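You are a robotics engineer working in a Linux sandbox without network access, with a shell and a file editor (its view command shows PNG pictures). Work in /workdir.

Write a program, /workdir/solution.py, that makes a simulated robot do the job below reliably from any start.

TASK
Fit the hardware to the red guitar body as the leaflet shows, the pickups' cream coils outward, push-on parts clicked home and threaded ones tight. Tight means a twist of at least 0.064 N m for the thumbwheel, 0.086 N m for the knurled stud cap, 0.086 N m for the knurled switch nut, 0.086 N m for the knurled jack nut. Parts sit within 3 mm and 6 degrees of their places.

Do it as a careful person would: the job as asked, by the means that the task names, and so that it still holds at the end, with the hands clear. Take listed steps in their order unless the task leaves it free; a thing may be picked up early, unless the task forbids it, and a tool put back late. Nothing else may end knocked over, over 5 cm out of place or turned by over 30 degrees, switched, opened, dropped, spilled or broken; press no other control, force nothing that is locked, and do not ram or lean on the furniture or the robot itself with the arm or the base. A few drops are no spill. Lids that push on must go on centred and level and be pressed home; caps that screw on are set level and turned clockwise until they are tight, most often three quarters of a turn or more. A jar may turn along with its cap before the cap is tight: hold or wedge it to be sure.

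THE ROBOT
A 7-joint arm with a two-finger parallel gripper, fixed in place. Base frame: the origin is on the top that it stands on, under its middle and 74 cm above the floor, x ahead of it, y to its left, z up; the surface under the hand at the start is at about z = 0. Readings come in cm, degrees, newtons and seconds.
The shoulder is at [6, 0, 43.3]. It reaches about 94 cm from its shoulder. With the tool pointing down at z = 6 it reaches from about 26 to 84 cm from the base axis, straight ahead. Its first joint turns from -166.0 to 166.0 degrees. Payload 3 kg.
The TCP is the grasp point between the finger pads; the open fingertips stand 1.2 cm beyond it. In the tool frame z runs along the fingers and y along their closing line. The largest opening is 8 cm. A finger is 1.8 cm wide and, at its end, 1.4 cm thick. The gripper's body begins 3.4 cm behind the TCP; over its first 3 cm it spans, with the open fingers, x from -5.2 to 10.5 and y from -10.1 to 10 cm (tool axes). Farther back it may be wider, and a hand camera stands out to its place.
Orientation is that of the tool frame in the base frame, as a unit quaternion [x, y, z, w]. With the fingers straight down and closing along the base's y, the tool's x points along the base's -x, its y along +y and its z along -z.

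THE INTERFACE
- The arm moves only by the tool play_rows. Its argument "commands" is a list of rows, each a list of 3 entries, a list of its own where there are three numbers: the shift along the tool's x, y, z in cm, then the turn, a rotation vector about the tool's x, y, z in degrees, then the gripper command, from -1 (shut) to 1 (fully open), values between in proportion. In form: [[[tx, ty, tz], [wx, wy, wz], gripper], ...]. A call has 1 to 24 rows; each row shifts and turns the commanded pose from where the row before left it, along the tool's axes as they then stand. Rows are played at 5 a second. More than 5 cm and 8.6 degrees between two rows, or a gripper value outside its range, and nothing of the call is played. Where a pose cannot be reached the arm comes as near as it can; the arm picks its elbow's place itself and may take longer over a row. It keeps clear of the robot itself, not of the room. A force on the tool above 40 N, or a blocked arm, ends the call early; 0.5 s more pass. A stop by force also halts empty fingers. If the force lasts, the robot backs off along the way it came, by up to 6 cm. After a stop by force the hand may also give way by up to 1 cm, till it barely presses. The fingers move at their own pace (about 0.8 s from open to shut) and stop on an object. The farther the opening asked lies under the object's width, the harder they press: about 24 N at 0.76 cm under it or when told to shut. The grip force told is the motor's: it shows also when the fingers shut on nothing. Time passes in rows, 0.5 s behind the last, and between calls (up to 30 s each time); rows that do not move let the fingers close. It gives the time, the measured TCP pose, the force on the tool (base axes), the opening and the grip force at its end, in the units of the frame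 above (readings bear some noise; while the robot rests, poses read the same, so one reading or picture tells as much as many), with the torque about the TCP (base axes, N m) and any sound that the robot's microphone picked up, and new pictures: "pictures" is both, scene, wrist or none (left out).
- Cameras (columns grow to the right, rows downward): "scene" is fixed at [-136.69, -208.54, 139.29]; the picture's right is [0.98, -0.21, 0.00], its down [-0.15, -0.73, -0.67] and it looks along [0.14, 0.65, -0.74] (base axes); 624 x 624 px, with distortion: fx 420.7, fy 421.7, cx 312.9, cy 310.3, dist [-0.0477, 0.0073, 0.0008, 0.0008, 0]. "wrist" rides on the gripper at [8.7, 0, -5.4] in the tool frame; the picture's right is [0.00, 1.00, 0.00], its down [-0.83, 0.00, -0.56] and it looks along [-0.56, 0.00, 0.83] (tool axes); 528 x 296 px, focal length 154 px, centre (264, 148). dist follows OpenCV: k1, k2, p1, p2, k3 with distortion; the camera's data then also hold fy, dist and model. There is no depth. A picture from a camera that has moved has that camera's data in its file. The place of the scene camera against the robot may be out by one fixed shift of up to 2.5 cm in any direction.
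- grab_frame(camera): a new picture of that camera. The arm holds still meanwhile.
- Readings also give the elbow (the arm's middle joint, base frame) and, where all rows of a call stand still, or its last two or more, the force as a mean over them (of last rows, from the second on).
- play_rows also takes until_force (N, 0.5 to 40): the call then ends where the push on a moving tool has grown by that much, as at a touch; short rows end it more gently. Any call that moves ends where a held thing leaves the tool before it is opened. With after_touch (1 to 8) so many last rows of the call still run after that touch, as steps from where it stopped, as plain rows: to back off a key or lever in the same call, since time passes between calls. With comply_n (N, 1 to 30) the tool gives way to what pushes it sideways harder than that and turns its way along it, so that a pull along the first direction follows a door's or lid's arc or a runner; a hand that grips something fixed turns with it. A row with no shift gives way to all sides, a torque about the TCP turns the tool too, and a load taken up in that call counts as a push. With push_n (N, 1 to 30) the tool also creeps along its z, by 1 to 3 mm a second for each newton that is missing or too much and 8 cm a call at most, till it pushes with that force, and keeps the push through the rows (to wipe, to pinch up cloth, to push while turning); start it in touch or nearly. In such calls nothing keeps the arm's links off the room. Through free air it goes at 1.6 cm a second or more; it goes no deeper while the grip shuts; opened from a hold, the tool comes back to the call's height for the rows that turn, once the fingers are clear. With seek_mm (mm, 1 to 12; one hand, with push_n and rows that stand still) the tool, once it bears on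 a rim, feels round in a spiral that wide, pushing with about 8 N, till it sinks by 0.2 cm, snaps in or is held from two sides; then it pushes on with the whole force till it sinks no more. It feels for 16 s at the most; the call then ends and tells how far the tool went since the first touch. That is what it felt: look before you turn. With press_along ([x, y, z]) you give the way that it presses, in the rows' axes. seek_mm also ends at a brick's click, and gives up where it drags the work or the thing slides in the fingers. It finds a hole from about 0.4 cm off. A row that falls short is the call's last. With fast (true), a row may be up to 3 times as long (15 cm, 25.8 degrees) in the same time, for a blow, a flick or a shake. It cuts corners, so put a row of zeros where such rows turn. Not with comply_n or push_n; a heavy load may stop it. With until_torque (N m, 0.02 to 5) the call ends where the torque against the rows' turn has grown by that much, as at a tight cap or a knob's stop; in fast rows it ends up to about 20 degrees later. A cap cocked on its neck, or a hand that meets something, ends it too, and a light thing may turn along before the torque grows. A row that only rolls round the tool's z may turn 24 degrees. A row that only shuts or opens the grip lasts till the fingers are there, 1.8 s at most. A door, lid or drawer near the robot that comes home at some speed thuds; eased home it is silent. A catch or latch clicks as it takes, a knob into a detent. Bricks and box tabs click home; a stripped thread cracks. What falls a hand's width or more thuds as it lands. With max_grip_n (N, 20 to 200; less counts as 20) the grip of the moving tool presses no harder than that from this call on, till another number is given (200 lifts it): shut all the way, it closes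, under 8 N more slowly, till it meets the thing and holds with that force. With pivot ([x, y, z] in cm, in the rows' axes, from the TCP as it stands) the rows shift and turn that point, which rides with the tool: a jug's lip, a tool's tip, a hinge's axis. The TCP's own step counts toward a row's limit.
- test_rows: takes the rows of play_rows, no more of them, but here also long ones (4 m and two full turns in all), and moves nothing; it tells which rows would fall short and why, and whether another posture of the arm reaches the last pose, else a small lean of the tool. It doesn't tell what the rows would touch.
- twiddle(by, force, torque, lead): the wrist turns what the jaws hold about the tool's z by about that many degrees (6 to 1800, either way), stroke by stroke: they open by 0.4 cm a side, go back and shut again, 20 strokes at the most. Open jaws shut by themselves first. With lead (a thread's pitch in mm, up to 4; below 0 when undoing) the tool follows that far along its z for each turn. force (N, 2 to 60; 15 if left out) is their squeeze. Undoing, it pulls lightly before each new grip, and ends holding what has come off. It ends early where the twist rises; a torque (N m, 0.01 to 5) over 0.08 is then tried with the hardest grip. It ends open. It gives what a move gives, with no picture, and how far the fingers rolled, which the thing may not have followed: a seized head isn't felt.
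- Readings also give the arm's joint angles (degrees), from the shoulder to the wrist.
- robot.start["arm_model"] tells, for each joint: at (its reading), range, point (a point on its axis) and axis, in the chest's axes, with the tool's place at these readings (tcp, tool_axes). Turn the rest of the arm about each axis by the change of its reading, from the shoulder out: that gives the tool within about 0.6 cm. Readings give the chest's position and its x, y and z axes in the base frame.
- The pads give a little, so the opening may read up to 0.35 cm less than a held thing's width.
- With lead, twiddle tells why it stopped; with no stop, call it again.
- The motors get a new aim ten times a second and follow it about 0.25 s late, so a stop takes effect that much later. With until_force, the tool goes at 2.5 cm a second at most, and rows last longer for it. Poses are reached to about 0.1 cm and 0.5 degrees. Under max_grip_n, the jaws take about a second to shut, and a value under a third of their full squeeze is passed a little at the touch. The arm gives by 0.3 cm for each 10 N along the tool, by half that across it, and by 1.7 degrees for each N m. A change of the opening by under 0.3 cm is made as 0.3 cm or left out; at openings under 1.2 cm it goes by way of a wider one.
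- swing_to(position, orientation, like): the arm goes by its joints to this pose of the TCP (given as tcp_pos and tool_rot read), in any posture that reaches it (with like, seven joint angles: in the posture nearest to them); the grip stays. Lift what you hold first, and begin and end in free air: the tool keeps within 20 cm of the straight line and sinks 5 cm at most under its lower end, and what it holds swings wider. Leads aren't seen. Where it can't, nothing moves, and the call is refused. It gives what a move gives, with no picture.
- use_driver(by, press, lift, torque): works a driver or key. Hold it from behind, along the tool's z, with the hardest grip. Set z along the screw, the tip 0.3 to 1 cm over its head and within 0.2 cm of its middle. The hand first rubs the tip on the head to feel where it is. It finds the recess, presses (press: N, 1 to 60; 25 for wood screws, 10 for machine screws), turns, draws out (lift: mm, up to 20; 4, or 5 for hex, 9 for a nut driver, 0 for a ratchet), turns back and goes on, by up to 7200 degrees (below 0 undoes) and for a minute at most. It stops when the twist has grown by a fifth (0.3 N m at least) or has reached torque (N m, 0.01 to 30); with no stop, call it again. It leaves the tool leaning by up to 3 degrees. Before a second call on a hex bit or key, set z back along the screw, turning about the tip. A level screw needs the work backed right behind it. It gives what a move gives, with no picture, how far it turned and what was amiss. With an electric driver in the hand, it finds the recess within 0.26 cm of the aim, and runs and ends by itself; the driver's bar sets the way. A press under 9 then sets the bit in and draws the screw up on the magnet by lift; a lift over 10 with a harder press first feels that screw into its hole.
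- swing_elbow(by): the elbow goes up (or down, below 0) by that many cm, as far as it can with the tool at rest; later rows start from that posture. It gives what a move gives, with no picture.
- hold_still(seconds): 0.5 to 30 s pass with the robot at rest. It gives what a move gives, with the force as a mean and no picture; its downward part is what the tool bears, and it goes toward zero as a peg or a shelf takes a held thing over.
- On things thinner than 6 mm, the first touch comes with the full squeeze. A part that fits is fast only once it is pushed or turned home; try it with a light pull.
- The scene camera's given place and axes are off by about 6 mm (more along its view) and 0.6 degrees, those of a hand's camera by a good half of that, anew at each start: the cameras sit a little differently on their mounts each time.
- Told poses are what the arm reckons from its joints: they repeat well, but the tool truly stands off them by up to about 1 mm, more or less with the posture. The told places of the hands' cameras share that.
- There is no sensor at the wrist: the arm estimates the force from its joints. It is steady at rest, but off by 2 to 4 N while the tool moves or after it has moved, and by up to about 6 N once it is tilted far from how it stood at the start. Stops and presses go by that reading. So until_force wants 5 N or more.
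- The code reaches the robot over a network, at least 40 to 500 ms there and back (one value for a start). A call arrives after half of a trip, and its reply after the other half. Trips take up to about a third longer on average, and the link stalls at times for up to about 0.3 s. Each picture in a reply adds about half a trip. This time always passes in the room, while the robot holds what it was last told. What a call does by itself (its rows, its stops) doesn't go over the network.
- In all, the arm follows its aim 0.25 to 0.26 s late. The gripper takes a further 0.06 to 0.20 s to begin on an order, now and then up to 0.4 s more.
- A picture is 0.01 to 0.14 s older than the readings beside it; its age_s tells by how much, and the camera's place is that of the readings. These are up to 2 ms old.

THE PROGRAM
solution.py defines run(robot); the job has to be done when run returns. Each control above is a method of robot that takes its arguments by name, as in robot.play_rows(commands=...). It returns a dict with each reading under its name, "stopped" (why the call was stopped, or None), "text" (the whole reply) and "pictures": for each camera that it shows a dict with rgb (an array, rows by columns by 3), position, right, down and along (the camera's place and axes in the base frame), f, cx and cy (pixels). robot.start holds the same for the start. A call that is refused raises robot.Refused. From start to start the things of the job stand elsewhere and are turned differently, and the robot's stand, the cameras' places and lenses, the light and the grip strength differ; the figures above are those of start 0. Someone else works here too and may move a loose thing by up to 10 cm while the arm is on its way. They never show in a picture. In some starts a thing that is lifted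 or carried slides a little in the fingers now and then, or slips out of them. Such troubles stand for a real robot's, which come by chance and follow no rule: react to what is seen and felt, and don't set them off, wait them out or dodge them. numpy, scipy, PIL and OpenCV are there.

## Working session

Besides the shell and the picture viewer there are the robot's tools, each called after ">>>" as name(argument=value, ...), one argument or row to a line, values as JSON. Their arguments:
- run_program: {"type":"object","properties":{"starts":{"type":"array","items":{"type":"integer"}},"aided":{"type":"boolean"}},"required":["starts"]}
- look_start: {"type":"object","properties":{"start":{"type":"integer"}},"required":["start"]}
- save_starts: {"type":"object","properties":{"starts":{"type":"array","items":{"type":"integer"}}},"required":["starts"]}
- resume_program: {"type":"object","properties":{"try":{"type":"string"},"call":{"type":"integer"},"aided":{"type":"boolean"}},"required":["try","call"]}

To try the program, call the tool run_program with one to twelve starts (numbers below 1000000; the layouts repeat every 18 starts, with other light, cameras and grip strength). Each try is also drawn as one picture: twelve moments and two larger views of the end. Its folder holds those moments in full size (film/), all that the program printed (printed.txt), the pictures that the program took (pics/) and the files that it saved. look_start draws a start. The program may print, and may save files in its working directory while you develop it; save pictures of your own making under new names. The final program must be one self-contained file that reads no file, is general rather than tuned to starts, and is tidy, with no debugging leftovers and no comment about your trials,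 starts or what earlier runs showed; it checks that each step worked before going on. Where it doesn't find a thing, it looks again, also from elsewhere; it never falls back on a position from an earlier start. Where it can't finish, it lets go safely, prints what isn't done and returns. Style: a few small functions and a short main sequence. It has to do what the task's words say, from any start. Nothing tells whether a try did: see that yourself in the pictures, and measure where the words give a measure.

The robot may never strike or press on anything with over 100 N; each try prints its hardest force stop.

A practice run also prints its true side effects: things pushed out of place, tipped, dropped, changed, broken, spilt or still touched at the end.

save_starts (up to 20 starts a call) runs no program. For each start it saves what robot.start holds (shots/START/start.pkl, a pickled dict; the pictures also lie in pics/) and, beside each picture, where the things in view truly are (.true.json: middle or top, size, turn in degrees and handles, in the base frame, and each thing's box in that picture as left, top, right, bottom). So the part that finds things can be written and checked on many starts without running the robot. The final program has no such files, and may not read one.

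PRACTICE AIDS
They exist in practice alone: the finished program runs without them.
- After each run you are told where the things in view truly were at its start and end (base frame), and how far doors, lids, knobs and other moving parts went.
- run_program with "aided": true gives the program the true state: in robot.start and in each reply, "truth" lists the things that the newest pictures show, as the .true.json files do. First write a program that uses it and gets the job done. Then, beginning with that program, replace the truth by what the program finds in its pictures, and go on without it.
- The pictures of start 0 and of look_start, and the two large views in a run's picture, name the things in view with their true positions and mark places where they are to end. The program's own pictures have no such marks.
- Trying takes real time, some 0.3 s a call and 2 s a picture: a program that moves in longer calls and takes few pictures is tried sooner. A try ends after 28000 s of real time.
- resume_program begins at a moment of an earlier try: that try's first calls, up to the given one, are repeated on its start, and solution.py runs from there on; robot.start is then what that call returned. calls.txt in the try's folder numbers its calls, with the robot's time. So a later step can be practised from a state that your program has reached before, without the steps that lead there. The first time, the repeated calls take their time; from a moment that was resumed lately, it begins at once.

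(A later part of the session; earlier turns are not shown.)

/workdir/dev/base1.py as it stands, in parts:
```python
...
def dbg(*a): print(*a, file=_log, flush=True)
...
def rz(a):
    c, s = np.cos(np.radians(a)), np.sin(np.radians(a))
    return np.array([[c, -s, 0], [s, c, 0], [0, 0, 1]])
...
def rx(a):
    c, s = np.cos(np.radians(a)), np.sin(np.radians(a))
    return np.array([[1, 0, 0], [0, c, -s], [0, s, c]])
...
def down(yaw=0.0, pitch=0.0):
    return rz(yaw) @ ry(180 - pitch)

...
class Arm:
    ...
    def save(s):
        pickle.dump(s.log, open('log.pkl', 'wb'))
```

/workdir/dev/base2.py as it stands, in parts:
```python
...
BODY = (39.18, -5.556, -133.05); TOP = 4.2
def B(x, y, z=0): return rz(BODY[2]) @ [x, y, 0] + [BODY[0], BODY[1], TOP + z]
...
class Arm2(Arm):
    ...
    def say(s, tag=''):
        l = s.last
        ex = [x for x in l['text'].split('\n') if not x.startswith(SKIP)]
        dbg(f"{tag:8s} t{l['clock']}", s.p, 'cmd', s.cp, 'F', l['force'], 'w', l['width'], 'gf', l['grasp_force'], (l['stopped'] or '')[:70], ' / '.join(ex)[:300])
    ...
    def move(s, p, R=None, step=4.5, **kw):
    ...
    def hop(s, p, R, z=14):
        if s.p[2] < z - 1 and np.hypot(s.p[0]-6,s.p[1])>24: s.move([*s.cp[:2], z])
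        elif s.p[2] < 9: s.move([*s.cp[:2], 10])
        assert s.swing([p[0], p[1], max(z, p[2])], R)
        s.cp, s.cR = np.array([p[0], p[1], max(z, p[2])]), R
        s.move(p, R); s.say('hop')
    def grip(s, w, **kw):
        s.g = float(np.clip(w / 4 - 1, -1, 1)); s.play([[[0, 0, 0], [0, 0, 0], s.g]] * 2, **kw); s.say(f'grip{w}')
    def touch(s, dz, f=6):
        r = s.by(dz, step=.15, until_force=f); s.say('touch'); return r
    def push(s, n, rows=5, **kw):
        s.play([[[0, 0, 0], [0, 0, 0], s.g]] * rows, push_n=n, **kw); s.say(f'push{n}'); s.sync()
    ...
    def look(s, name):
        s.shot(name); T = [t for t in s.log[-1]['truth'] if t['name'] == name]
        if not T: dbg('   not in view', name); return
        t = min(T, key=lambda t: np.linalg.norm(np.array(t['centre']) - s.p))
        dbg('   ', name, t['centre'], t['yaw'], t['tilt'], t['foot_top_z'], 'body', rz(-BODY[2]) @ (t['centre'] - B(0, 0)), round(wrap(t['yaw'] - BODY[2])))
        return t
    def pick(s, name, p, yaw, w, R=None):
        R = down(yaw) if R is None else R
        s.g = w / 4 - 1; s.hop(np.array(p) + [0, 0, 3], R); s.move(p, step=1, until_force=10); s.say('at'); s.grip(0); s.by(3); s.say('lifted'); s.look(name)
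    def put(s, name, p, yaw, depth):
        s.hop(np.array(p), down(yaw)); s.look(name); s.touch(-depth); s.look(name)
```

View /workdir/pics/a.png

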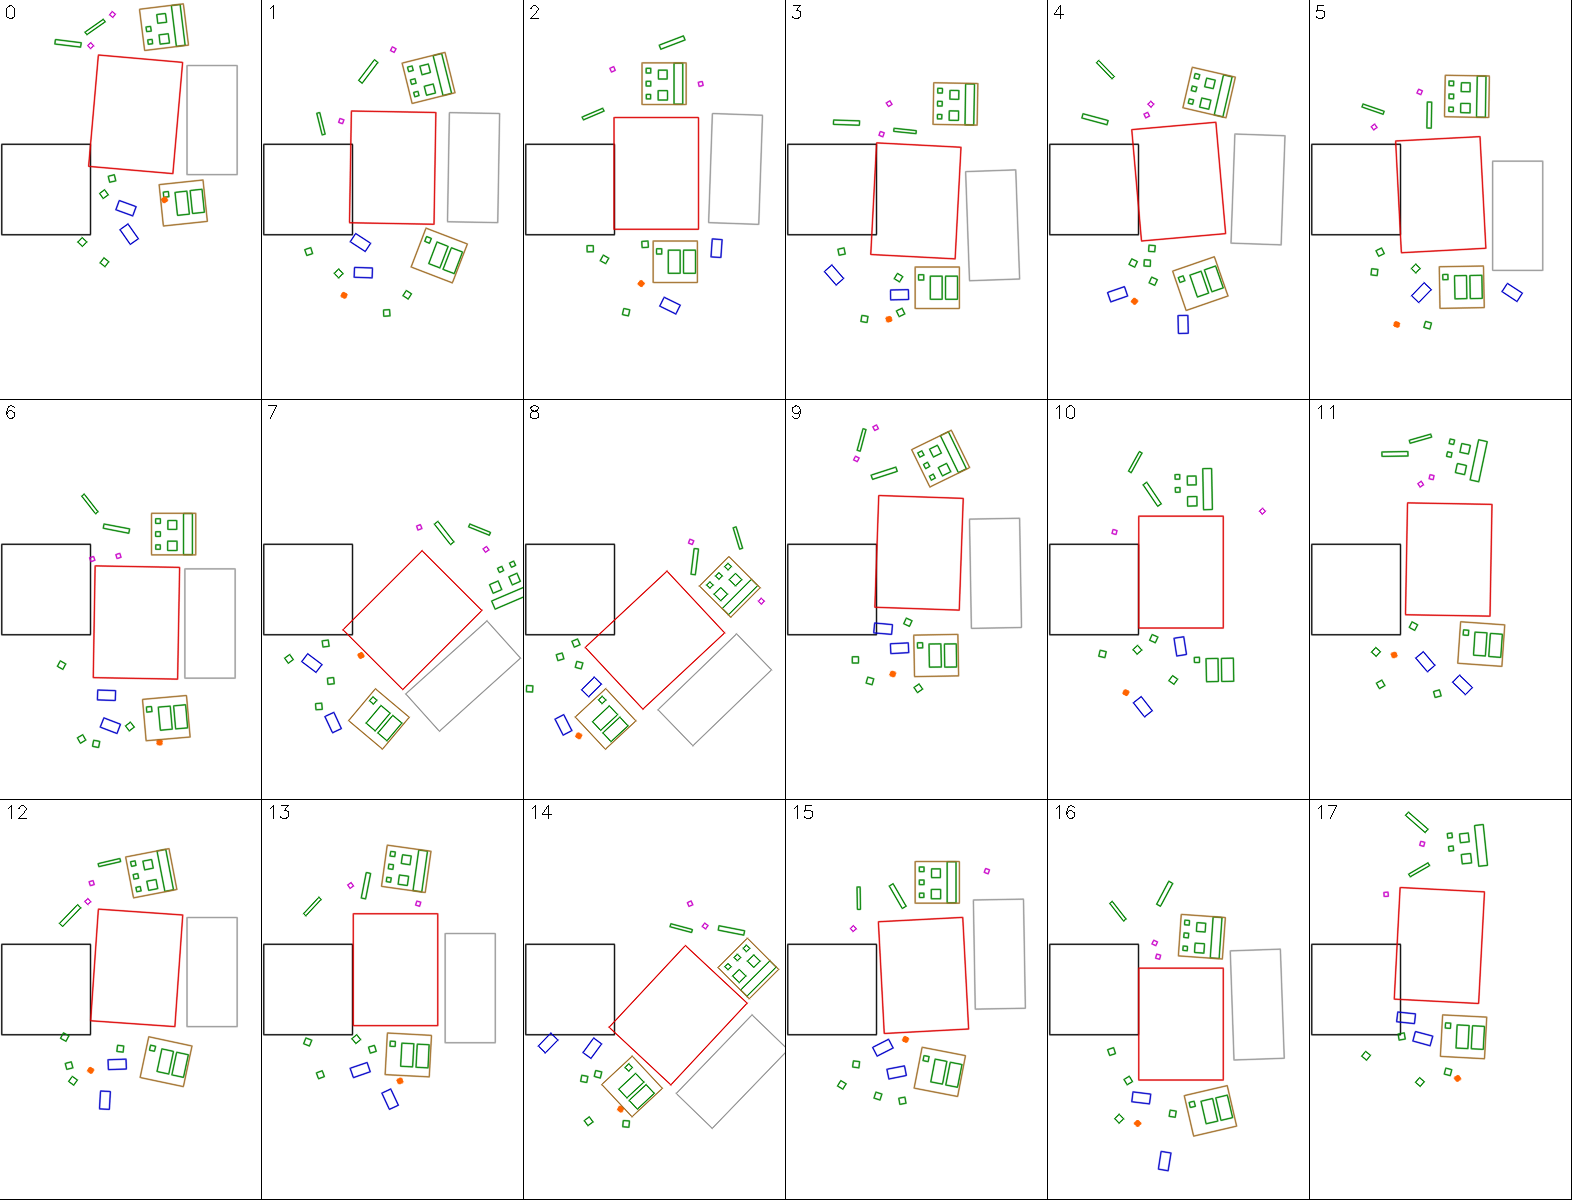

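```bash
cd /workdir; python -c "
import cv2,numpy as np
a=[cv2.imread('runs/015_start14/film/'+n) for n in ('03_35s.png','07_159s.png','10_214s.png','11_239s.png')];print(a[0].shape)
cv2.imwrite('pics/a.png',np.vstack([np.hstack(a[:2]),np.hstack(a[2:])]))"
```

```text
(400, 640, 3)
```

View /workdir/pics/a.png

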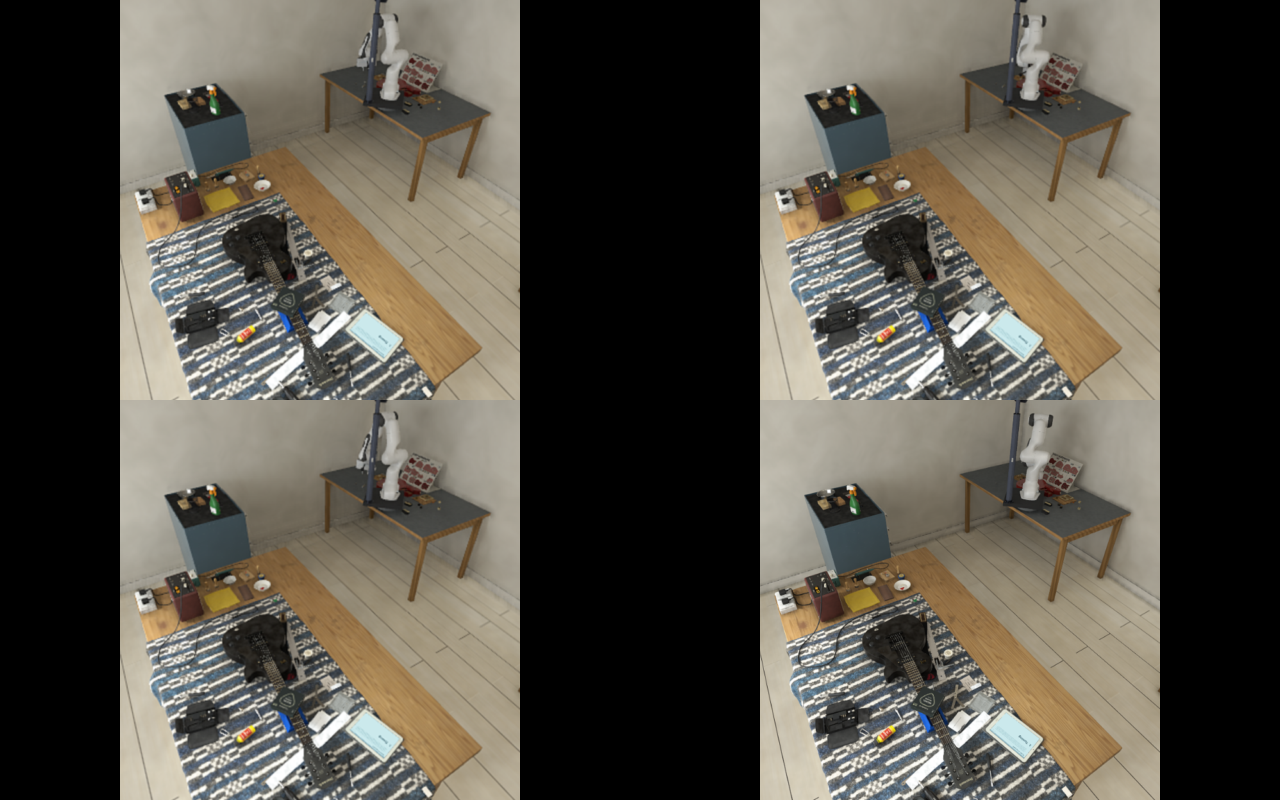

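```bash
cd /workdir; cat >> dev/base2.py <<'E'
import re
def probe(a, R, p0, d, n=22):
    w = Rot.from_matrix(a.cR.T @ R).as_rotvec()
    rows = [[(a.cR.T @ (np.array(p0) - a.cp)).tolist(), np.degrees(w).tolist(), a.g]] + [[(R.T @ d).tolist(), [0, 0, 0], a.g]] * n
    return a.r.test_rows(commands=rows)
E
cat dev/base1.py dev/base2.py > solution.py; cat >> solution.py <<'E'
def run(robot):
    a = Arm2(robot); a.g = 0
    R = down(90); a.hop([8, 40, 20], R, z=20)
    r = probe(a, R, [8, 38, 3], np.array([0, -.5, 0])); dbg(r)
    R = down(-90+10); a.hop([8, 40, 20], R, z=20)
    r = probe(a, down(-90), [8, 33, 3], np.array([0, -.5, 0])); dbg(r)
E
```

```text
(no output)
```

>>> run_program(
  starts=[14],
  aided=true,
)

```text
start 14: the program ran to its end; ended at 10 s after 6 calls; force stops 0; side effects: none; picture: runs/017_start14/film.png
truly, at the start (base frame, cm): guitar body middle [39.1, -5.6, 3.2], turned -133.0 degrees; pickup middle [6.1, -18.3, 1.2], turned 144.0 degrees; pickup middle [-10.9, -16.3, 1.2], turned -44.0 degrees; tailpiece middle [59.6, 27.0, 0.7], turned 169.0 degrees; saddle bridge middle [40.3, 27.9, 0.7], turned -15.0 degrees; control plate middle [70.0, 8.5, 1.8], turned -135.0 degrees; switch disc middle [68.2, 15.2, 1.8], turned -135.0 degrees; jack plate middle [62.6, 9.5, 1.8], turned -135.0 degrees; pickup ring middle [21.1, -32.7, 2.1], turned -47.0 degrees; pickup ring middle [25.1, -37.0, 2.1], turned -47.0 degrees; knurled stud cap middle [49.5, 28.7, 0.6], turned -33.0 degrees; knurled stud cap middle [43.7, 37.3, 0.6], turned 21.0 degrees; knurled jack nut middle [58.3, 13.1, 2.0], turned -135.0 degrees; parts board middle [66.1, 12.4, 1.1], turned -135.0 degrees
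truly, at the end (base frame, cm): guitar body middle [39.1, -5.6, 3.2], turned -133.0 degrees; pickup middle [6.1, -18.3, 1.2], turned 144.0 degrees; pickup middle [-10.9, -16.3, 1.2], turned -44.0 degrees; tailpiece middle [59.6, 27.0, 0.7], turned 169.0 degrees; saddle bridge middle [40.3, 27.9, 0.7], turned -15.0 degrees; control plate middle [70.0, 8.5, 1.8], turned -135.0 degrees; switch disc middle [68.2, 15.2, 1.8], turned -135.0 degrees; jack plate middle [62.6, 9.5, 1.8], turned -135.0 degrees; pickup ring middle [21.1, -32.7, 2.1], turned -47.0 degrees; pickup ring middle [25.1, -37.0, 2.1], turned -47.0 degrees; thumbwheel middle [65.4, 20.1, 1.9], turned -135.0 degrees; knurled stud cap middle [49.5, 28.7, 0.6], turned -33.0 degrees; thumbwheel middle [61.9, 16.6, 1.9], turned -135.0 degrees; knurled stud cap middle [43.7, 37.3, 0.6], turned 21.0 degrees; knurled jack nut middle [58.3, 13.1, 2.0], turned -135.0 degrees
```

```bash
cd /workdir; cut -c1-2500 runs/016*/dbg.txt
```

```text
cut: 'runs/016*/dbg.txt': No such file or directory
```

```bash
cd /workdir; cut -c1-2500 runs/017*/dbg.txt
```

```text
swing [ 8 40 20] [ 69.65   4.68  16.63 156.06  -4.01  19.5    0.  ] -> [ 67.1   4.7  19.1 156.1  -4.5  19.5   0.3] [ 7.98 40.03 20.04] 1.9 None
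hop      t3.1 [ 8.01 40.02 20.01] cmd [ 8. 40. 20.] F [0.2, 0.6, -0.4] w 4.0 gf 0.2  
{'stopped': None, 'text': "would fall short: row 13, 14, 15, 16, 17, 18, 19, 20, 21, 22, 23 (row 13: the arm would meet the robot's body; short by 0.6 cm and 0.0 degrees; no clear posture reaches the last pose from here; it does with the tool turned by [-30.0, 0.0, 0.0] degrees about the base axes)", 'would fall short': "row 13, 14, 15, 16, 17, 18, 19, 20, 21, 22, 23 (row 13: the arm would meet the robot's body; short by 0.6 cm and 0.0 degrees; no clear posture reaches the last pose from here; it does with the tool turned by [-30.0, 0.0, 0.0] degrees about the base axes)", 'truth': [{'name': 'guitar body', 'centre': [39.1, -5.6, 3.2], 'size': [43.0, 32.5, 6.3], 'yaw': -133.0, 'tilt': 0, 'foot_top_z': [0.0, 6.3]}, {'name': 'pickup', 'centre': [6.1, -18.3, 1.2], 'size': [3.8, 6.9, 2.3], 'yaw': 144.0, 'tilt': 0, 'foot_top_z': [0.0, 2.3]}, {'name': 'pickup', 'centre': [-10.9, -16.3, 1.2], 'size': [3.8, 6.9, 2.3], 'yaw': -44.0, 'tilt': 0, 'foot_top_z': [0.0, 2.3]}, {'name': 'tailpiece', 'centre': [59.6, 27.0, 0.7], 'size': [10.0, 1.7, 1.4], 'yaw': 169.0, 'tilt': 0, 'foot_top_z': [0.0, 1.4]}, {'name': 'saddle bridge', 'centre': [40.3, 27.9, 0.7], 'size': [8.6, 1.2, 1.3], 'yaw': -15.0, 'tilt': 0, 'foot_top_z': [0.0, 1.3]}, {'name': 'control plate', 'centre': [70.0, 8.5, 1.8], 'size': [15.8, 3.4, 0.2], 'yaw': -135.0, 'tilt': 0, 'foot_top_z': [1.7, 1.9]}, {'name': 'switch disc', 'centre': [68.2, 15.2, 1.8], 'size': [3.4, 3.4, 0.2], 'yaw': -135.0, 'tilt': 0, 'foot_top_z': [1.7, 1.9]}, {'name': 'jack plate', 'centre': [62.6, 9.5, 1.8], 'size': [3.6, 3.6, 0.2], 'yaw': -135.0, 'tilt': 0, 'foot_top_z': [1.7, 1.9]}, {'name': 'pickup ring', 'centre': [21.1, -32.7, 2.1], 'size': [4.6, 8.9, 0.7], 'yaw':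 -47.0, 'tilt': 0, 'foot_top_z': [1.7, 2.4]}, {'name': 'pickup ring', 'centre': [25.1, -37.0, 2.1], 'size': [4.6, 8.9, 0.7], 'yaw': -47.0, 'tilt': 0, 'foot_top_z': [1.7, 2.4]}, {'name': 'knurled stud cap', 'centre': [49.5, 28.7, 0.6], 'size': [1.6, 1.6, 1.2], 'yaw': -33.0, 'tilt': 0, 'foot_top_z': [0.0, 1.3]}, {'name': 'knurled stud cap', 'centre': [43.7, 37.3, 0.6], 'size': [1.6, 1.6, 1.2], 'yaw': 21.0, 'tilt': 0, 'foot_top_z': [0.0, 1.3]}, {'name': 'knurled jack nut', 'centre': [58.3, 13.1, 2.0], 'size': [1.7, 1.7, 0.6], 'yaw': -135.0, 'tilt': 0, 'foot_top_z': [1.7, 2.3]}], 'pictures': {}}
swing [ 8 40 20] [  58.86    5.06   26.81  156.01   -6.81   19.6  -188.  ] -> [  57.1    5.2   28.4  156.1   -7.3   19.3 -187.8] [ 7.99 39.99 19.96] 5.4 None
hop      t9.4 [ 7.99 39.99 19.95] cmd [ 8. 40. 20.] F [-1.1, -1.7, -2.0] w 4.0 gf 0.0  
{'stopped': None, 'text': "would fall short: row 14, 15, 16, 17, 18, 19, 20, 21, 22, 23 (row 14: the arm would meet the robot's body; short by 0.4 cm and 0.0 degrees; no clear posture reaches the last pose from here)", 'would fall short': "row 14, 15, 16, 17, 18, 19, 20, 21, 22, 23 (row 14: the arm would meet the robot's body; short by 0.4 cm and 0.0 degrees; no clear posture reaches the last pose from here)", 'truth': [{'name': 'guitar body', 'centre': [39.1, -5.6, 3.2], 'size': [43.0, 32.5, 6.3], 'yaw': -133.0, 'tilt': 0, 'foot_top_z': [0.0, 6.3]}, {'name': 'pickup', 'centre': [6.1, -18.3, 1.2], 'size': [3.8, 6.9, 2.3], 'yaw': 144.0, 'tilt': 0, 'foot_top_z': [0.0, 2.3]}, {'name': 'pickup', 'centre': [-10.9, -16.3, 1.2], 'size': [3.8, 6.9, 2.3], 'yaw': -44.0, 'tilt': 0, 'foot_top_z': [0.0, 2.3]}, {'name': 'tailpiece', 'centre': [59.6, 27.0, 0.7], 'size': [10.0, 1.7, 1.4], 'yaw': 169.0, 'tilt': 0, 'foot_top_z': [0.0, 1.4]}, {'name': 'saddle bridge',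 'centre': [40.3, 27.9, 0.7], 'size': [8.6, 1.2, 1.3], 'yaw': -15.0, 'tilt': 0, 'foot_top_z': [0.0, 1.3]}, {'name': 'control plate', 'centre': [70.0, 8.5, 1.8], 'size': [15.8, 3.4, 0.2], 'yaw': -135.0, 'tilt': 0, 'foot_top_z': [1.7, 1.9]}, {'name': 'switch disc', 'centre': [68.2, 15.2, 1.8], 'size': [3.4, 3.4, 0.2], 'yaw': -135.0, 'tilt': 0, 'foot_top_z': [1.7, 1.9]}, {'name': 'jack plate', 'centre': [62.6, 9.5, 1.8], 'size': [3.6, 3.6, 0.2], 'yaw': -135.0, 'tilt': 0, 'foot_top_z': [1.7, 1.9]}, {'name': 'pickup ring', 'centre': [21.1, -32.7, 2.1], 'size': [4.6, 8.9, 0.7], 'yaw': -47.0, 'tilt': 0, 'foot_top_z': [1.7, 2.4]}, {'name': 'pickup ring', 'centre': [25.1, -37.0, 2.1], 'size': [4.6, 8.9, 0.7], 'yaw': -47.0, 'tilt': 0, 'foot_top_z': [1.7, 2.4]}, {'name': 'knurled stud cap', 'centre': [49.5, 28.7, 0.6], 'size': [1.6, 1.6, 1.2], 'yaw': -33.0, 'tilt': 0, 'foot_top_z': [0.0, 1.3]}, {'name': 'knurled stud cap', 'centre': [43.7, 37.3, 0.6], 'size': [1.6, 1.6, 1.2], 'yaw': 21.0, 'tilt': 0, 'foot_top_z': [0.0, 1.3]}, {'name': 'knurled jack nut', 'centre': [58.3, 13.1, 2.0], 'size': [1.7, 1.7, 0.6], 'yaw': -135.0, 'tilt': 0, 'foot_top_z': [1.7, 2.3]}], 'pictures': {}}
```

```bash
cd /workdir; cat >> dev/base2.py <<'E'
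def limit(a, R, p0, d, n=22):
    t = probe(a, R, p0, np.array(d), n)['text']
    m = re.search(r'\(row (\d+): ([^;]*); short by ([\d.]+) cm and ([\d.]+)', t)
    if not m: return None, t[:20]
    k = int(m[1]); d = np.array(d)
    return np.array(p0) + d * (k - 1) - d / np.linalg.norm(d) * float(m[3]), ('' if 'body' in m[2] and k > 1 and float(m[4]) < .3 else f'!{k} {m[2][:25]} {m[4]}')
E
cat dev/base1.py dev/base2.py > solution.py; cat >> solution.py <<'E'
def run(robot):
    a = Arm2(robot); a.g = -.2; a.grip(3.2)
    for yaw in (90, 45, 0, -45, -80):
        R = down(yaw); a.hop([10, 42, 16], R, z=16)
        if yaw == -80: R = down(-90)
        out = []
        for z in (-6, -3, 0, 1.3, 3, 4, 5, 5.5, 6, 6.5, 7, 7.5, 8, 9, 10, 11, 12):
            p, t = limit(a, R, [10, 40, z], [0, -1, 0]); out.append(f'{z}:{None if p is None else round(p[1]-21.7,1)}{t}')
        dbg('yaw', yaw, *out)
    for pitch in (-15, -30, -45, -60):
        R = down(90, pitch); a.hop([10, 40, 16], R, z=16); out = []
        for z in (0.5, 1, 1.5, 2, 3, 5, 6, 7):
            p, t = limit(a, R, [10, 36, z], [0, -1, 0]); out.append(f'{z}:{None if p is None else round(p[1]-21.7,1)}{t}')
        dbg('pitch', pitch, *out)
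    for yaw, pitch in ((0, 0), (90, 0), (-90, 0), (170, 0), (0, -30), (0, -45)):
        R = down(yaw, pitch); a.hop([36, 10, 16], R, z=16)
        for y in (-8, 0, 8, 16):
          out = []
          for z in (1.3, 5.5, 6, 6.5, 7, 8, 10):
            p, t = limit(a, R, [34, y, z], [-1, 0, 0]); out.append(f'{z}:{None if p is None else round(p[0],1)}{t}')
          dbg('front', yaw, pitch, y, *out)
E
```

```text
(no output)
```

>>> run_program(
  starts=[14],
  aided=true,
)

```text
start 14: the program ran to its end; ended at 102 s after 316 calls; force stops 0; side effects: none; picture: runs/018_start14/film.png
truly, at the start (base frame, cm): guitar body middle [39.1, -5.6, 3.2], turned -133.0 degrees; pickup middle [6.1, -18.3, 1.2], turned 144.0 degrees; pickup middle [-10.9, -16.3, 1.2], turned -44.0 degrees; tailpiece middle [59.6, 27.0, 0.7], turned 169.0 degrees; saddle bridge middle [40.3, 27.9, 0.7], turned -15.0 degrees; control plate middle [70.0, 8.5, 1.8], turned -135.0 degrees; switch disc middle [68.2, 15.2, 1.8], turned -135.0 degrees; jack plate middle [62.6, 9.5, 1.8], turned -135.0 degrees; pickup ring middle [21.1, -32.7, 2.1], turned -47.0 degrees; pickup ring middle [25.1, -37.0, 2.1], turned -47.0 degrees; knurled stud cap middle [49.5, 28.7, 0.6], turned -33.0 degrees; knurled stud cap middle [43.7, 37.3, 0.6], turned 21.0 degrees; knurled jack nut middle [58.3, 13.1, 2.0], turned -135.0 degrees; parts board middle [66.1, 12.4, 1.1], turned -135.0 degrees
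truly, at the end (base frame, cm): guitar body middle [39.1, -5.6, 3.2], turned -133.0 degrees; pickup middle [6.1, -18.3, 1.2], turned 144.0 degrees; pickup middle [-10.9, -16.3, 1.2], turned -44.0 degrees; saddle bridge middle [40.3, 27.9, 0.7], turned -15.0 degrees; pickup ring middle [21.1, -32.7, 2.1], turned -47.0 degrees; pickup ring middle [25.1, -37.0, 2.1], turned -47.0 degrees; knurled stud cap middle [43.7, 37.3, 0.6], turned 21.0 degrees; volume knob middle [8.3, -28.3, 0.7], turned 167.0 degrees; volume knob middle [3.0, -30.1, 0.7], turned -11.0 degrees; knurled switch nut middle [20.1, -25.7, 2.0], turned -137.0 degrees; parts board middle [66.1, 12.4, 1.1], turned -135.0 degrees; leaflet middle [59.9, -27.3, 13.3], turned -134.0 degrees
```

```bash
cd /workdir; grep -v "^swing\|^hop" runs/018*/dbg.txt | sed 's/the arm would meet the ro/B/g; s/every row is in reac/ok/g'
```

```text
grip3.2  t1.4 [45.48 32.71 30.98] cmd [45.47 32.69 30.98] F [0.0, 0.1, 0.0] w 3.16 gf 0.1  
yaw 90 -6:4.4 -3:4.4 0:10.9 1.3:10.9 3:10.9 4:10.4 5:9.7 5.5:1.9 6:1.8 6.5:1.7 7:1.0 7.5:1.1 8:1.8 9:1.6 10:1.9 11:2.2 12:-0.9
yaw 45 -6:8.1 -3:8.3 0:8.7 1.3:8.7 3:8.7 4:8.3 5:7.8 5.5:7.3 6:7.2 6.5:7.1 7:3.8 7.5:3.7 8:3.7 9:3.2 10:2.9 11:2.9 12:Noneok
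yaw 0 -6:8.7 -3:9.3 0:9.9 1.3:10.1 3:10.1 4:10.1 5:10.1 5.5:10.1 6:9.9 6.5:9.6 7:4.2 7.5:4.2 8:4.1 9:3.5 10:3.0 11:3.1 12:-1.7
yaw -45 -6:8.1 -3:8.3 0:8.3 1.3:8.3 3:8.5 4:8.3 5:8.3 5.5:8.2 6:8.1 6.5:7.8 7:3.7 7.5:3.7 8:3.7 9:3.2 10:2.9 11:2.9 12:-3.2
yaw -80 -6:4.4 -3:4.4 0:5.3 1.3:5.3 3:5.3 4:5.3 5:5.3 5.5:5.3 6:1.8 6.5:1.7 7:1.1 7.5:1.1 8:1.1 9:1.7 10:1.9 11:2.2 12:Noneok
pitch -15 0.5:8.8 1:8.7 1.5:8.5 2:8.3 3:7.9 5:0.8 6:0.8 7:1.1
pitch -30 0.5:5.9 1:5.9 1.5:-0.8 2:-0.6 3:-0.2 5:0.2 6:0.7 7:1.2
pitch -45 0.5:1.3 1:-1.9 1.5:-2.5 2:-2.1 3:-1.3 5:-0.3 6:0.6 7:1.5
pitch -60 0.5:-1.3 1:-3.2 1.5:-3.8 2:-4.3 3:-2.8 5:-1.1 6:0.5 7:1.6
front 0 0 -8 1.3:25.8 5.5:21.8 6:22.2 6.5:22.6 7:22.9 8:23.4 10:23.6
front 0 0 0 1.3:25.8 5.5:26.0 6:26.3 6.5:26.5 7:26.6 8:27.0 10:27.1
front 0 0 8 1.3:25.8 5.5:23.4 6:23.8 6.5:24.0 7:24.3 8:24.6 10:24.9
front 0 0 16 1.3:25.8 5.5:16.8 6:16.8 6.5:16.5 7:16.5 8:16.5 10:16.5
front 90 0 -8 1.3:25.2 5.5:24.9 6:24.9 6.5:24.4 7:22.6 8:22.8 10:23.0
front 90 0 0 1.3:25.4 5.5:26.6 6:26.6 6.5:26.6 7:26.6 8:26.6 10:26.5
front 90 0 8 1.3:25.2 5.5:24.9 6:24.9 6.5:24.4 7:23.6 8:23.9 10:24.1
front 90 0 16 1.3:25.2 5.5:24.9 6:24.9 6.5:24.4 7:19.0 8:18.9 10:17.9
front -90 0 -8 1.3:24.9 5.5:24.9 6:24.8 6.5:24.4 7:23.1 8:23.3 10:23.4
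front -90 0 0 1.3:24.9 5.5:25.5 6:25.6 6.5:25.6 7:25.8 8:26.0 10:26.1
front -90 0 8 1.3:24.9 5.5:24.9 6:24.8 6.5:24.4 7:24.1 8:24.2 10:24.4
front -90 0 16 1.3:24.9 5.5:24.9 6:24.8 6.5:24.4 7:19.0 8:18.9 10:17.9
front 170 0 -8 1.3:20.1 5.5:20.1 6:18.3 6.5:18.5 7:18.6 8:18.7 10:18.9
front 170 0 0 1.3:29.5!6 joint 6 at its end (1 is  0.0 5.5:27.1!9 joint 4, 6 at its end (1  0.0 6:27.2!9 joint 4, 6 at its end (1  0.0 6.5:27.2!9 joint 4, 6 at its end (1  0.0 7:27.2!9 joint 4, 6 at its end (1  0.0 8:21.5 10:21.5
front 170 0 8 1.3:24.0 5.5:25.5!10 joint 4, 6 at its end (1  0.0 6:25.6!10 joint 4, 6 at its end (1  0.0 6.5:25.6!10 joint 4, 6 at its end (1  0.0 7:25.7!10 joint 4, 6 at its end (1  0.0 8:25.8!10 joint 4, 6 at its end (1  0.0 10:25.8!10 joint 4, 6 at its end (1  0.0
front 170 0 16 1.3:20.7 5.5:20.1!16 joint 4, 6 at its end (1  0.0 6:19.7!16 joint 4, 6 at its end (1  0.0 6.5:18.0 7:16.9 8:17.7 10:17.4
front 0 -30 -8 1.3:20.5 5.5:18.8 6:18.8 6.5:18.8 7:18.8 8:18.6 10:18.3
front 0 -30 0 1.3:21.4 5.5:22.3 6:22.3 6.5:22.2 7:22.1 8:22.1 10:21.9
front 0 -30 8 1.3:20.5 5.5:20.0 6:20.0 6.5:20.0 7:20.0 8:19.9 10:19.5
front 0 -30 16 1.3:20.5 5.5:15.2 6:15.5 6.5:15.8 7:16.0 8:16.3 10:16.3
front 0 -45 -8 1.3:14.9 5.5:16.0 6:16.1 6.5:16.1 7:16.4 8:16.4 10:16.4
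front 0 -45 0 1.3:18.6 5.5:19.5 6:19.6 6.5:19.6 7:19.6 8:19.5 10:19.0
front 0 -45 8 1.3:16.3 5.5:17.3 6:17.4 6.5:17.4 7:17.4 8:17.3 10:16.6
front 0 -45 16 1.3:12.4 5.5:14.9 6:15.4 6.5:15.9 7:16.4 8:16.4 10:16.4
```

```bash
cd /workdir
cat dev/base1.py dev/base2.py > solution.py; cat >> solution.py <<'E'
def feas(a, p, R):
    t = probe(a, R, p, np.zeros(3), 0)['text']
    return 'Y' if 'every row' in t else '.' if 'no clear posture' in t or 'no posture' in t else 'o' if 'other posture' in t else '?' + t
def run(robot):
    a = Arm2(robot); a.g = -.2; a.grip(3.2)
    R = down(-90); a.hop([30, 34, 16], R, z=16)
    for z in (4.,):
      dbg('bump', [(x, np.round(limit(a, R, [x, 36, z], [0, -1, 0])[0][1] - 21.7, 1)) for x in np.arange(8, 24.5, 1.)])
    R = down(-180+20); a.hop([32, 26, 16], R, z=16); R = down(180)
    dbg('bump2', [(y, np.round(limit(a, R, [28, y, 4], [-1, 0, 0])[0][0] - 14.65, 1)) for y in np.arange(15, 31.5, 1.)])
    R = down(90); a.hop([30, 34, 16], R, z=16)
    dbg('cam', [(x, np.round(limit(a, R, [x, 36, 2], [0, -1, 0])[0][1] - 21.7, 1)) for x in np.arange(8, 24.5, 1.)])
    a.hop([32, 0, 14], down(0), z=14)
    for L, (bx, by, Y) in {16: (31, -9, -90), 6: (32.3, -8.4, -91), 3: (29.8, -.1, -93)}.items():
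        for flip in (0, 180):
            for pitch in (-50, -35, -20, 0, 20):
                out = []
                for s in (-6, -3, 0, 3, 6):
                    p = rz(Y) @ (np.array([-8.72, -10.84, 0]) + rz(8) @ [s, 0, 0]) + [bx, by, 6.1]
                    out.append(''.join(feas(a, p, rz(Y + 8) @ rx(-roll) @ down(flip, pitch)) for roll in (0, 10)))
                dbg(L, 'flip', flip, 'pitch', pitch, *out)
E
```

```text
(no output)
```

>>> run_program(
  starts=[14],
)

```text
start 14: the program ran to its end; ended at 69 s after 360 calls; force stops 0; side effects: none; picture: runs/019_start14/film.png
truly, at the start (base frame, cm): guitar body middle [39.1, -5.6, 3.2], turned -133.0 degrees; pickup middle [6.1, -18.3, 1.2], turned 144.0 degrees; pickup middle [-10.9, -16.3, 1.2], turned -44.0 degrees; tailpiece middle [59.6, 27.0, 0.7], turned 169.0 degrees; saddle bridge middle [40.3, 27.9, 0.7], turned -15.0 degrees; control plate middle [70.0, 8.5, 1.8], turned -135.0 degrees; switch disc middle [68.2, 15.2, 1.8], turned -135.0 degrees; jack plate middle [62.6, 9.5, 1.8], turned -135.0 degrees; pickup ring middle [21.1, -32.7, 2.1], turned -47.0 degrees; pickup ring middle [25.1, -37.0, 2.1], turned -47.0 degrees; knurled stud cap middle [49.5, 28.7, 0.6], turned -33.0 degrees; knurled stud cap middle [43.7, 37.3, 0.6], turned 21.0 degrees; knurled jack nut middle [58.3, 13.1, 2.0], turned -135.0 degrees; parts board middle [66.1, 12.4, 1.1], turned -135.0 degrees
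truly, at the end (base frame, cm): guitar body middle [39.1, -5.6, 3.2], turned -133.0 degrees; pickup middle [6.1, -18.3, 1.2], turned 144.0 degrees; pickup middle [-10.9, -16.3, 1.2], turned -44.0 degrees; tailpiece middle [59.6, 27.0, 0.7], turned 169.0 degrees; saddle bridge middle [40.3, 27.9, 0.7], turned -15.0 degrees; control plate middle [70.0, 8.5, 1.8], turned -135.0 degrees; jack plate middle [62.6, 9.5, 1.8], turned -135.0 degrees; pickup ring middle [21.1, -32.7, 2.1], turned -47.0 degrees; pickup ring middle [25.1, -37.0, 2.1], turned -47.0 degrees; knurled stud cap middle [49.5, 28.7, 0.6], turned -33.0 degrees; knurled stud cap middle [43.7, 37.3, 0.6], turned 21.0 degrees; parts board middle [21.4, -33.0, 1.1], turned -137.0 degrees; leaflet middle [59.9, -27.3, 13.3], turned -134.0 degrees; parts board middle [66.1, 12.4, 1.1], turned -135.0 degrees
```

```bash
cd /workdir; grep -v "^swing\|^hop" runs/019*/dbg.txt | sed 's/np.float64//g' | cut -c1-500
```

```text
grip3.2  t1.6 [45.47 32.71 30.98] cmd [45.47 32.69 30.98] F [0.1, 0.0, 0.0] w 3.16 gf 0.1  
bump [((8.0), (5.3)), ((9.0), (5.3)), ((10.0), (5.3)), ((11.0), (5.3)), ((12.0), (5.3)), ((13.0), (5.3)), ((14.0), (5.3)), ((15.0), (5.3)), ((16.0), (5.3)), ((17.0), (2.2)), ((18.0), (2.2)), ((19.0), (2.2)), ((20.0), (2.2)), ((21.0), (2.2)), ((22.0), (2.2)), ((23.0), (2.2)), ((24.0), (2.1))]
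bump2 [((15.0), (5.4)), ((16.0), (5.4)), ((17.0), (5.4)), ((18.0), (5.4)), ((19.0), (5.4)), ((20.0), (5.4)), ((21.0), (5.4)), ((22.0), (5.4)), ((23.0), (5.4)), ((24.0), (2.0)), ((25.0), (2.0)), ((26.0), (2.0)), ((27.0), (2.0)), ((28.0), (2.0)), ((29.0), (2.0)), ((30.0), (2.0)), ((31.0), (2.0))]
cam [((8.0), (10.9)), ((9.0), (10.9)), ((10.0), (10.9)), ((11.0), (10.9)), ((12.0), (10.9)), ((13.0), (10.9)), ((14.0), (10.9)), ((15.0), (10.9)), ((16.0), (10.7)), ((17.0), (1.9)), ((18.0), (1.9)), ((19.0), (1.9)), ((20.0), (1.9)), ((21.0), (1.8)), ((22.0), (1.8)), ((23.0), (1.8)), ((24.0), (1.8))]
16 flip 0 pitch -50 .. .. .. .. ..
16 flip 0 pitch -35 .. .. .. .. ..
16 flip 0 pitch -20 .. .. .. .. ..
16 flip 0 pitch 0 .. .. .. .. ..
16 flip 0 pitch 20 .. .. .. .. ..
16 flip 180 pitch -50 .. .. .. .. ..
16 flip 180 pitch -35 .. .. .. .. ..
16 flip 180 pitch -20 .. .. .. .. ..
16 flip 180 pitch 0 .. .. .. .. ..
16 flip 180 pitch 20 .. .. .. .. ..
6 flip 0 pitch -50 .. .. .. .. ..
6 flip 0 pitch -35 .. .. .. .. ..
6 flip 0 pitch -20 .. .. .. .. .Y
6 flip 0 pitch 0 .. .. .. .. ..
6 flip 0 pitch 20 .. .. .. .. ..
6 flip 180 pitch -50 .. .. .. .. ..
6 flip 180 pitch -35 .. .. .. .. ..
6 flip 180 pitch -20 .. .. .. .. ..
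6 flip 180 pitch 0 .. .. .. .. ..
6 flip 180 pitch 20 .. .. .. .. .Y
3 flip 0 pitch -50 .. .. .. .. ..
3 flip 0 pitch -35 .. .. .. .. ..
3 flip 0 pitch -20 .. .. .. .. ..
3 flip 0 pitch 0 .Y .o .. .. ..
3 flip 0 pitch 20 .. .. .. .. ..
3 flip 180 pitch -50 .. .. .. .. ..
3 flip 180 pitch -35 .. .. .. .. ..
3 flip 180 pitch -20 .. .. .. .. ..
3 flip 180 pitch 0 .Y .Y .. .. ..
3 flip 180 pitch 20 .. .. .. .. ..
```

```bash
cd /workdir
cat dev/base1.py dev/base2.py > solution.py; cat >> solution.py <<'E'
def press(a, name, f=20):
    a.by(3); a.look(name); a.grip(0); a.touch(-4); a.push(f, 8); a.by(2); a.look(name)
def run(robot):
    a = Arm2(robot); Y = BODY[2]
    try:
        R = down(-126, -45); p = np.array([6.1, -18.3, 2.1]); out = np.array([-.59, -.81, 0])
        a.g = 5.5 / 4 - 1; a.hop(p + out * 8 + [0, 0, 3], R); a.move(p + [0, 0, 3]); a.say(); a.move(p, step=1, until_force=10); a.say('at'); a.grip(0); a.by(1); a.move(a.cp + out * 8); a.look('pickup')
        a.hop([0, -38, 3], R); a.touch(-1.5); a.grip(5.5); a.by(4); t = a.look('pickup')
        a.pick('pickup', [*t['centre'][:2], 2.6], -126, 5.5)
        a.put('pickup', B(8.69, 0, 2.6 + .5), Y + 90, 2.6)
        a.grip(4.8); press(a, 'pickup')
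        p = np.array([25.1, -37.0, 2.95]); u = rz(-47) @ [1, 0, 0]
        a.g = 3.4 / 4 - 1; a.hop(p + [0, 0, 3], down(-47)); a.look('pickup ring'); a.move(p, step=1, until_force=10); a.say('in'); a.move(p + u * 1.9, step=.4); a.move(p + u * 1.5); a.by(3); t = a.look('pickup ring')
        a.pick('pickup ring', [*t['centre'][:2], 2.9], -137, 5.4)
        a.put('pickup ring', B(8.69, 0, 1.2 + 1.8), Y + 90, 2.)
        a.grip(5.6); a.by(3); a.look('pickup ring'); a.grip(3.4); a.touch(-4); a.push(20, 8); a.by(2); a.look('pickup ring')
        a.pick('control plate', np.array([70.0, 8.5, 2.75]) + rz(-135) @ [5.5, 0, 0], 45, 4.6)
        a.put('control plate', B(-8.72, -10.84, 1.2 + 1.05 + .5) + rz(Y + 8) @ [5.5, 0, 0], Y + 188, 2.)
        a.grip(4.4); a.by(3); a.look('control plate')
        a.pick('tone knob', [4.7, -46.4, 1.7], -90, 4)
        a.put('tone knob', B(-14.66, -11.67, 1.2 + 1.7 + .5), 20, 2.)
        a.push(10); a.grip(3.4); press(a, 'tone knob')
    finally:
        a.save()
E
```

```text
(no output)
```

>>> run_program(
  starts=[14],
  aided=true,
)

```text
start 14: the program ran to its end; ended at 142 s after 104 calls; force stops 0; side effects: none; picture: runs/020_start14/film.png
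truly, at the start (base frame, cm): guitar body middle [39.1, -5.6, 3.2], turned -133.0 degrees; pickup middle [6.1, -18.3, 1.2], turned 144.0 degrees; pickup middle [-10.9, -16.3, 1.2], turned -44.0 degrees; tailpiece middle [59.6, 27.0, 0.7], turned 169.0 degrees; saddle bridge middle [40.3, 27.9, 0.7], turned -15.0 degrees; control plate middle [70.0, 8.5, 1.8], turned -135.0 degrees; switch disc middle [68.2, 15.2, 1.8], turned -135.0 degrees; jack plate middle [62.6, 9.5, 1.8], turned -135.0 degrees; pickup ring middle [21.1, -32.7, 2.1], turned -47.0 degrees; pickup ring middle [25.1, -37.0, 2.1], turned -47.0 degrees; knurled stud cap middle [49.5, 28.7, 0.6], turned -33.0 degrees; knurled stud cap middle [43.7, 37.3, 0.6], turned 21.0 degrees; knurled jack nut middle [58.3, 13.1, 2.0], turned -135.0 degrees; parts board middle [66.1, 12.4, 1.1], turned -135.0 degrees
truly, at the end (base frame, cm): guitar body middle [39.1, -5.6, 3.2], turned -133.0 degrees; pickup middle [33.3, -11.9, 4.1], turned -133.0 degrees; pickup middle [-10.9, -16.3, 1.2], turned -44.0 degrees; tailpiece middle [59.6, 27.0, 0.7], turned 169.0 degrees; saddle bridge middle [40.3, 27.9, 0.7], turned -15.0 degrees; control plate middle [37.2, 8.2, 4.3], turned -125.0 degrees; jack plate middle [62.6, 9.5, 1.8], turned -135.0 degrees; pickup ring middle [21.1, -32.7, 2.1], turned -47.0 degrees; pickup ring middle [33.3, -11.9, 4.7], turned 47.0 degrees; thumbwheel middle [65.4, 20.1, 1.9], turned -135.0 degrees; knurled stud cap middle [49.5, 28.7, 0.6], turned -33.0 degrees; knurled stud cap middle [43.7, 37.3, 0.6], turned 21.0 degrees; tone knob middle [40.7, 13.1, 5.3], turned 145.0 degrees; parts board middle [66.1, 12.4, 1.1], turned -135.0 degrees; leaflet middle [59.9, -27.3, 13.3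], turned -134.0 degrees
```

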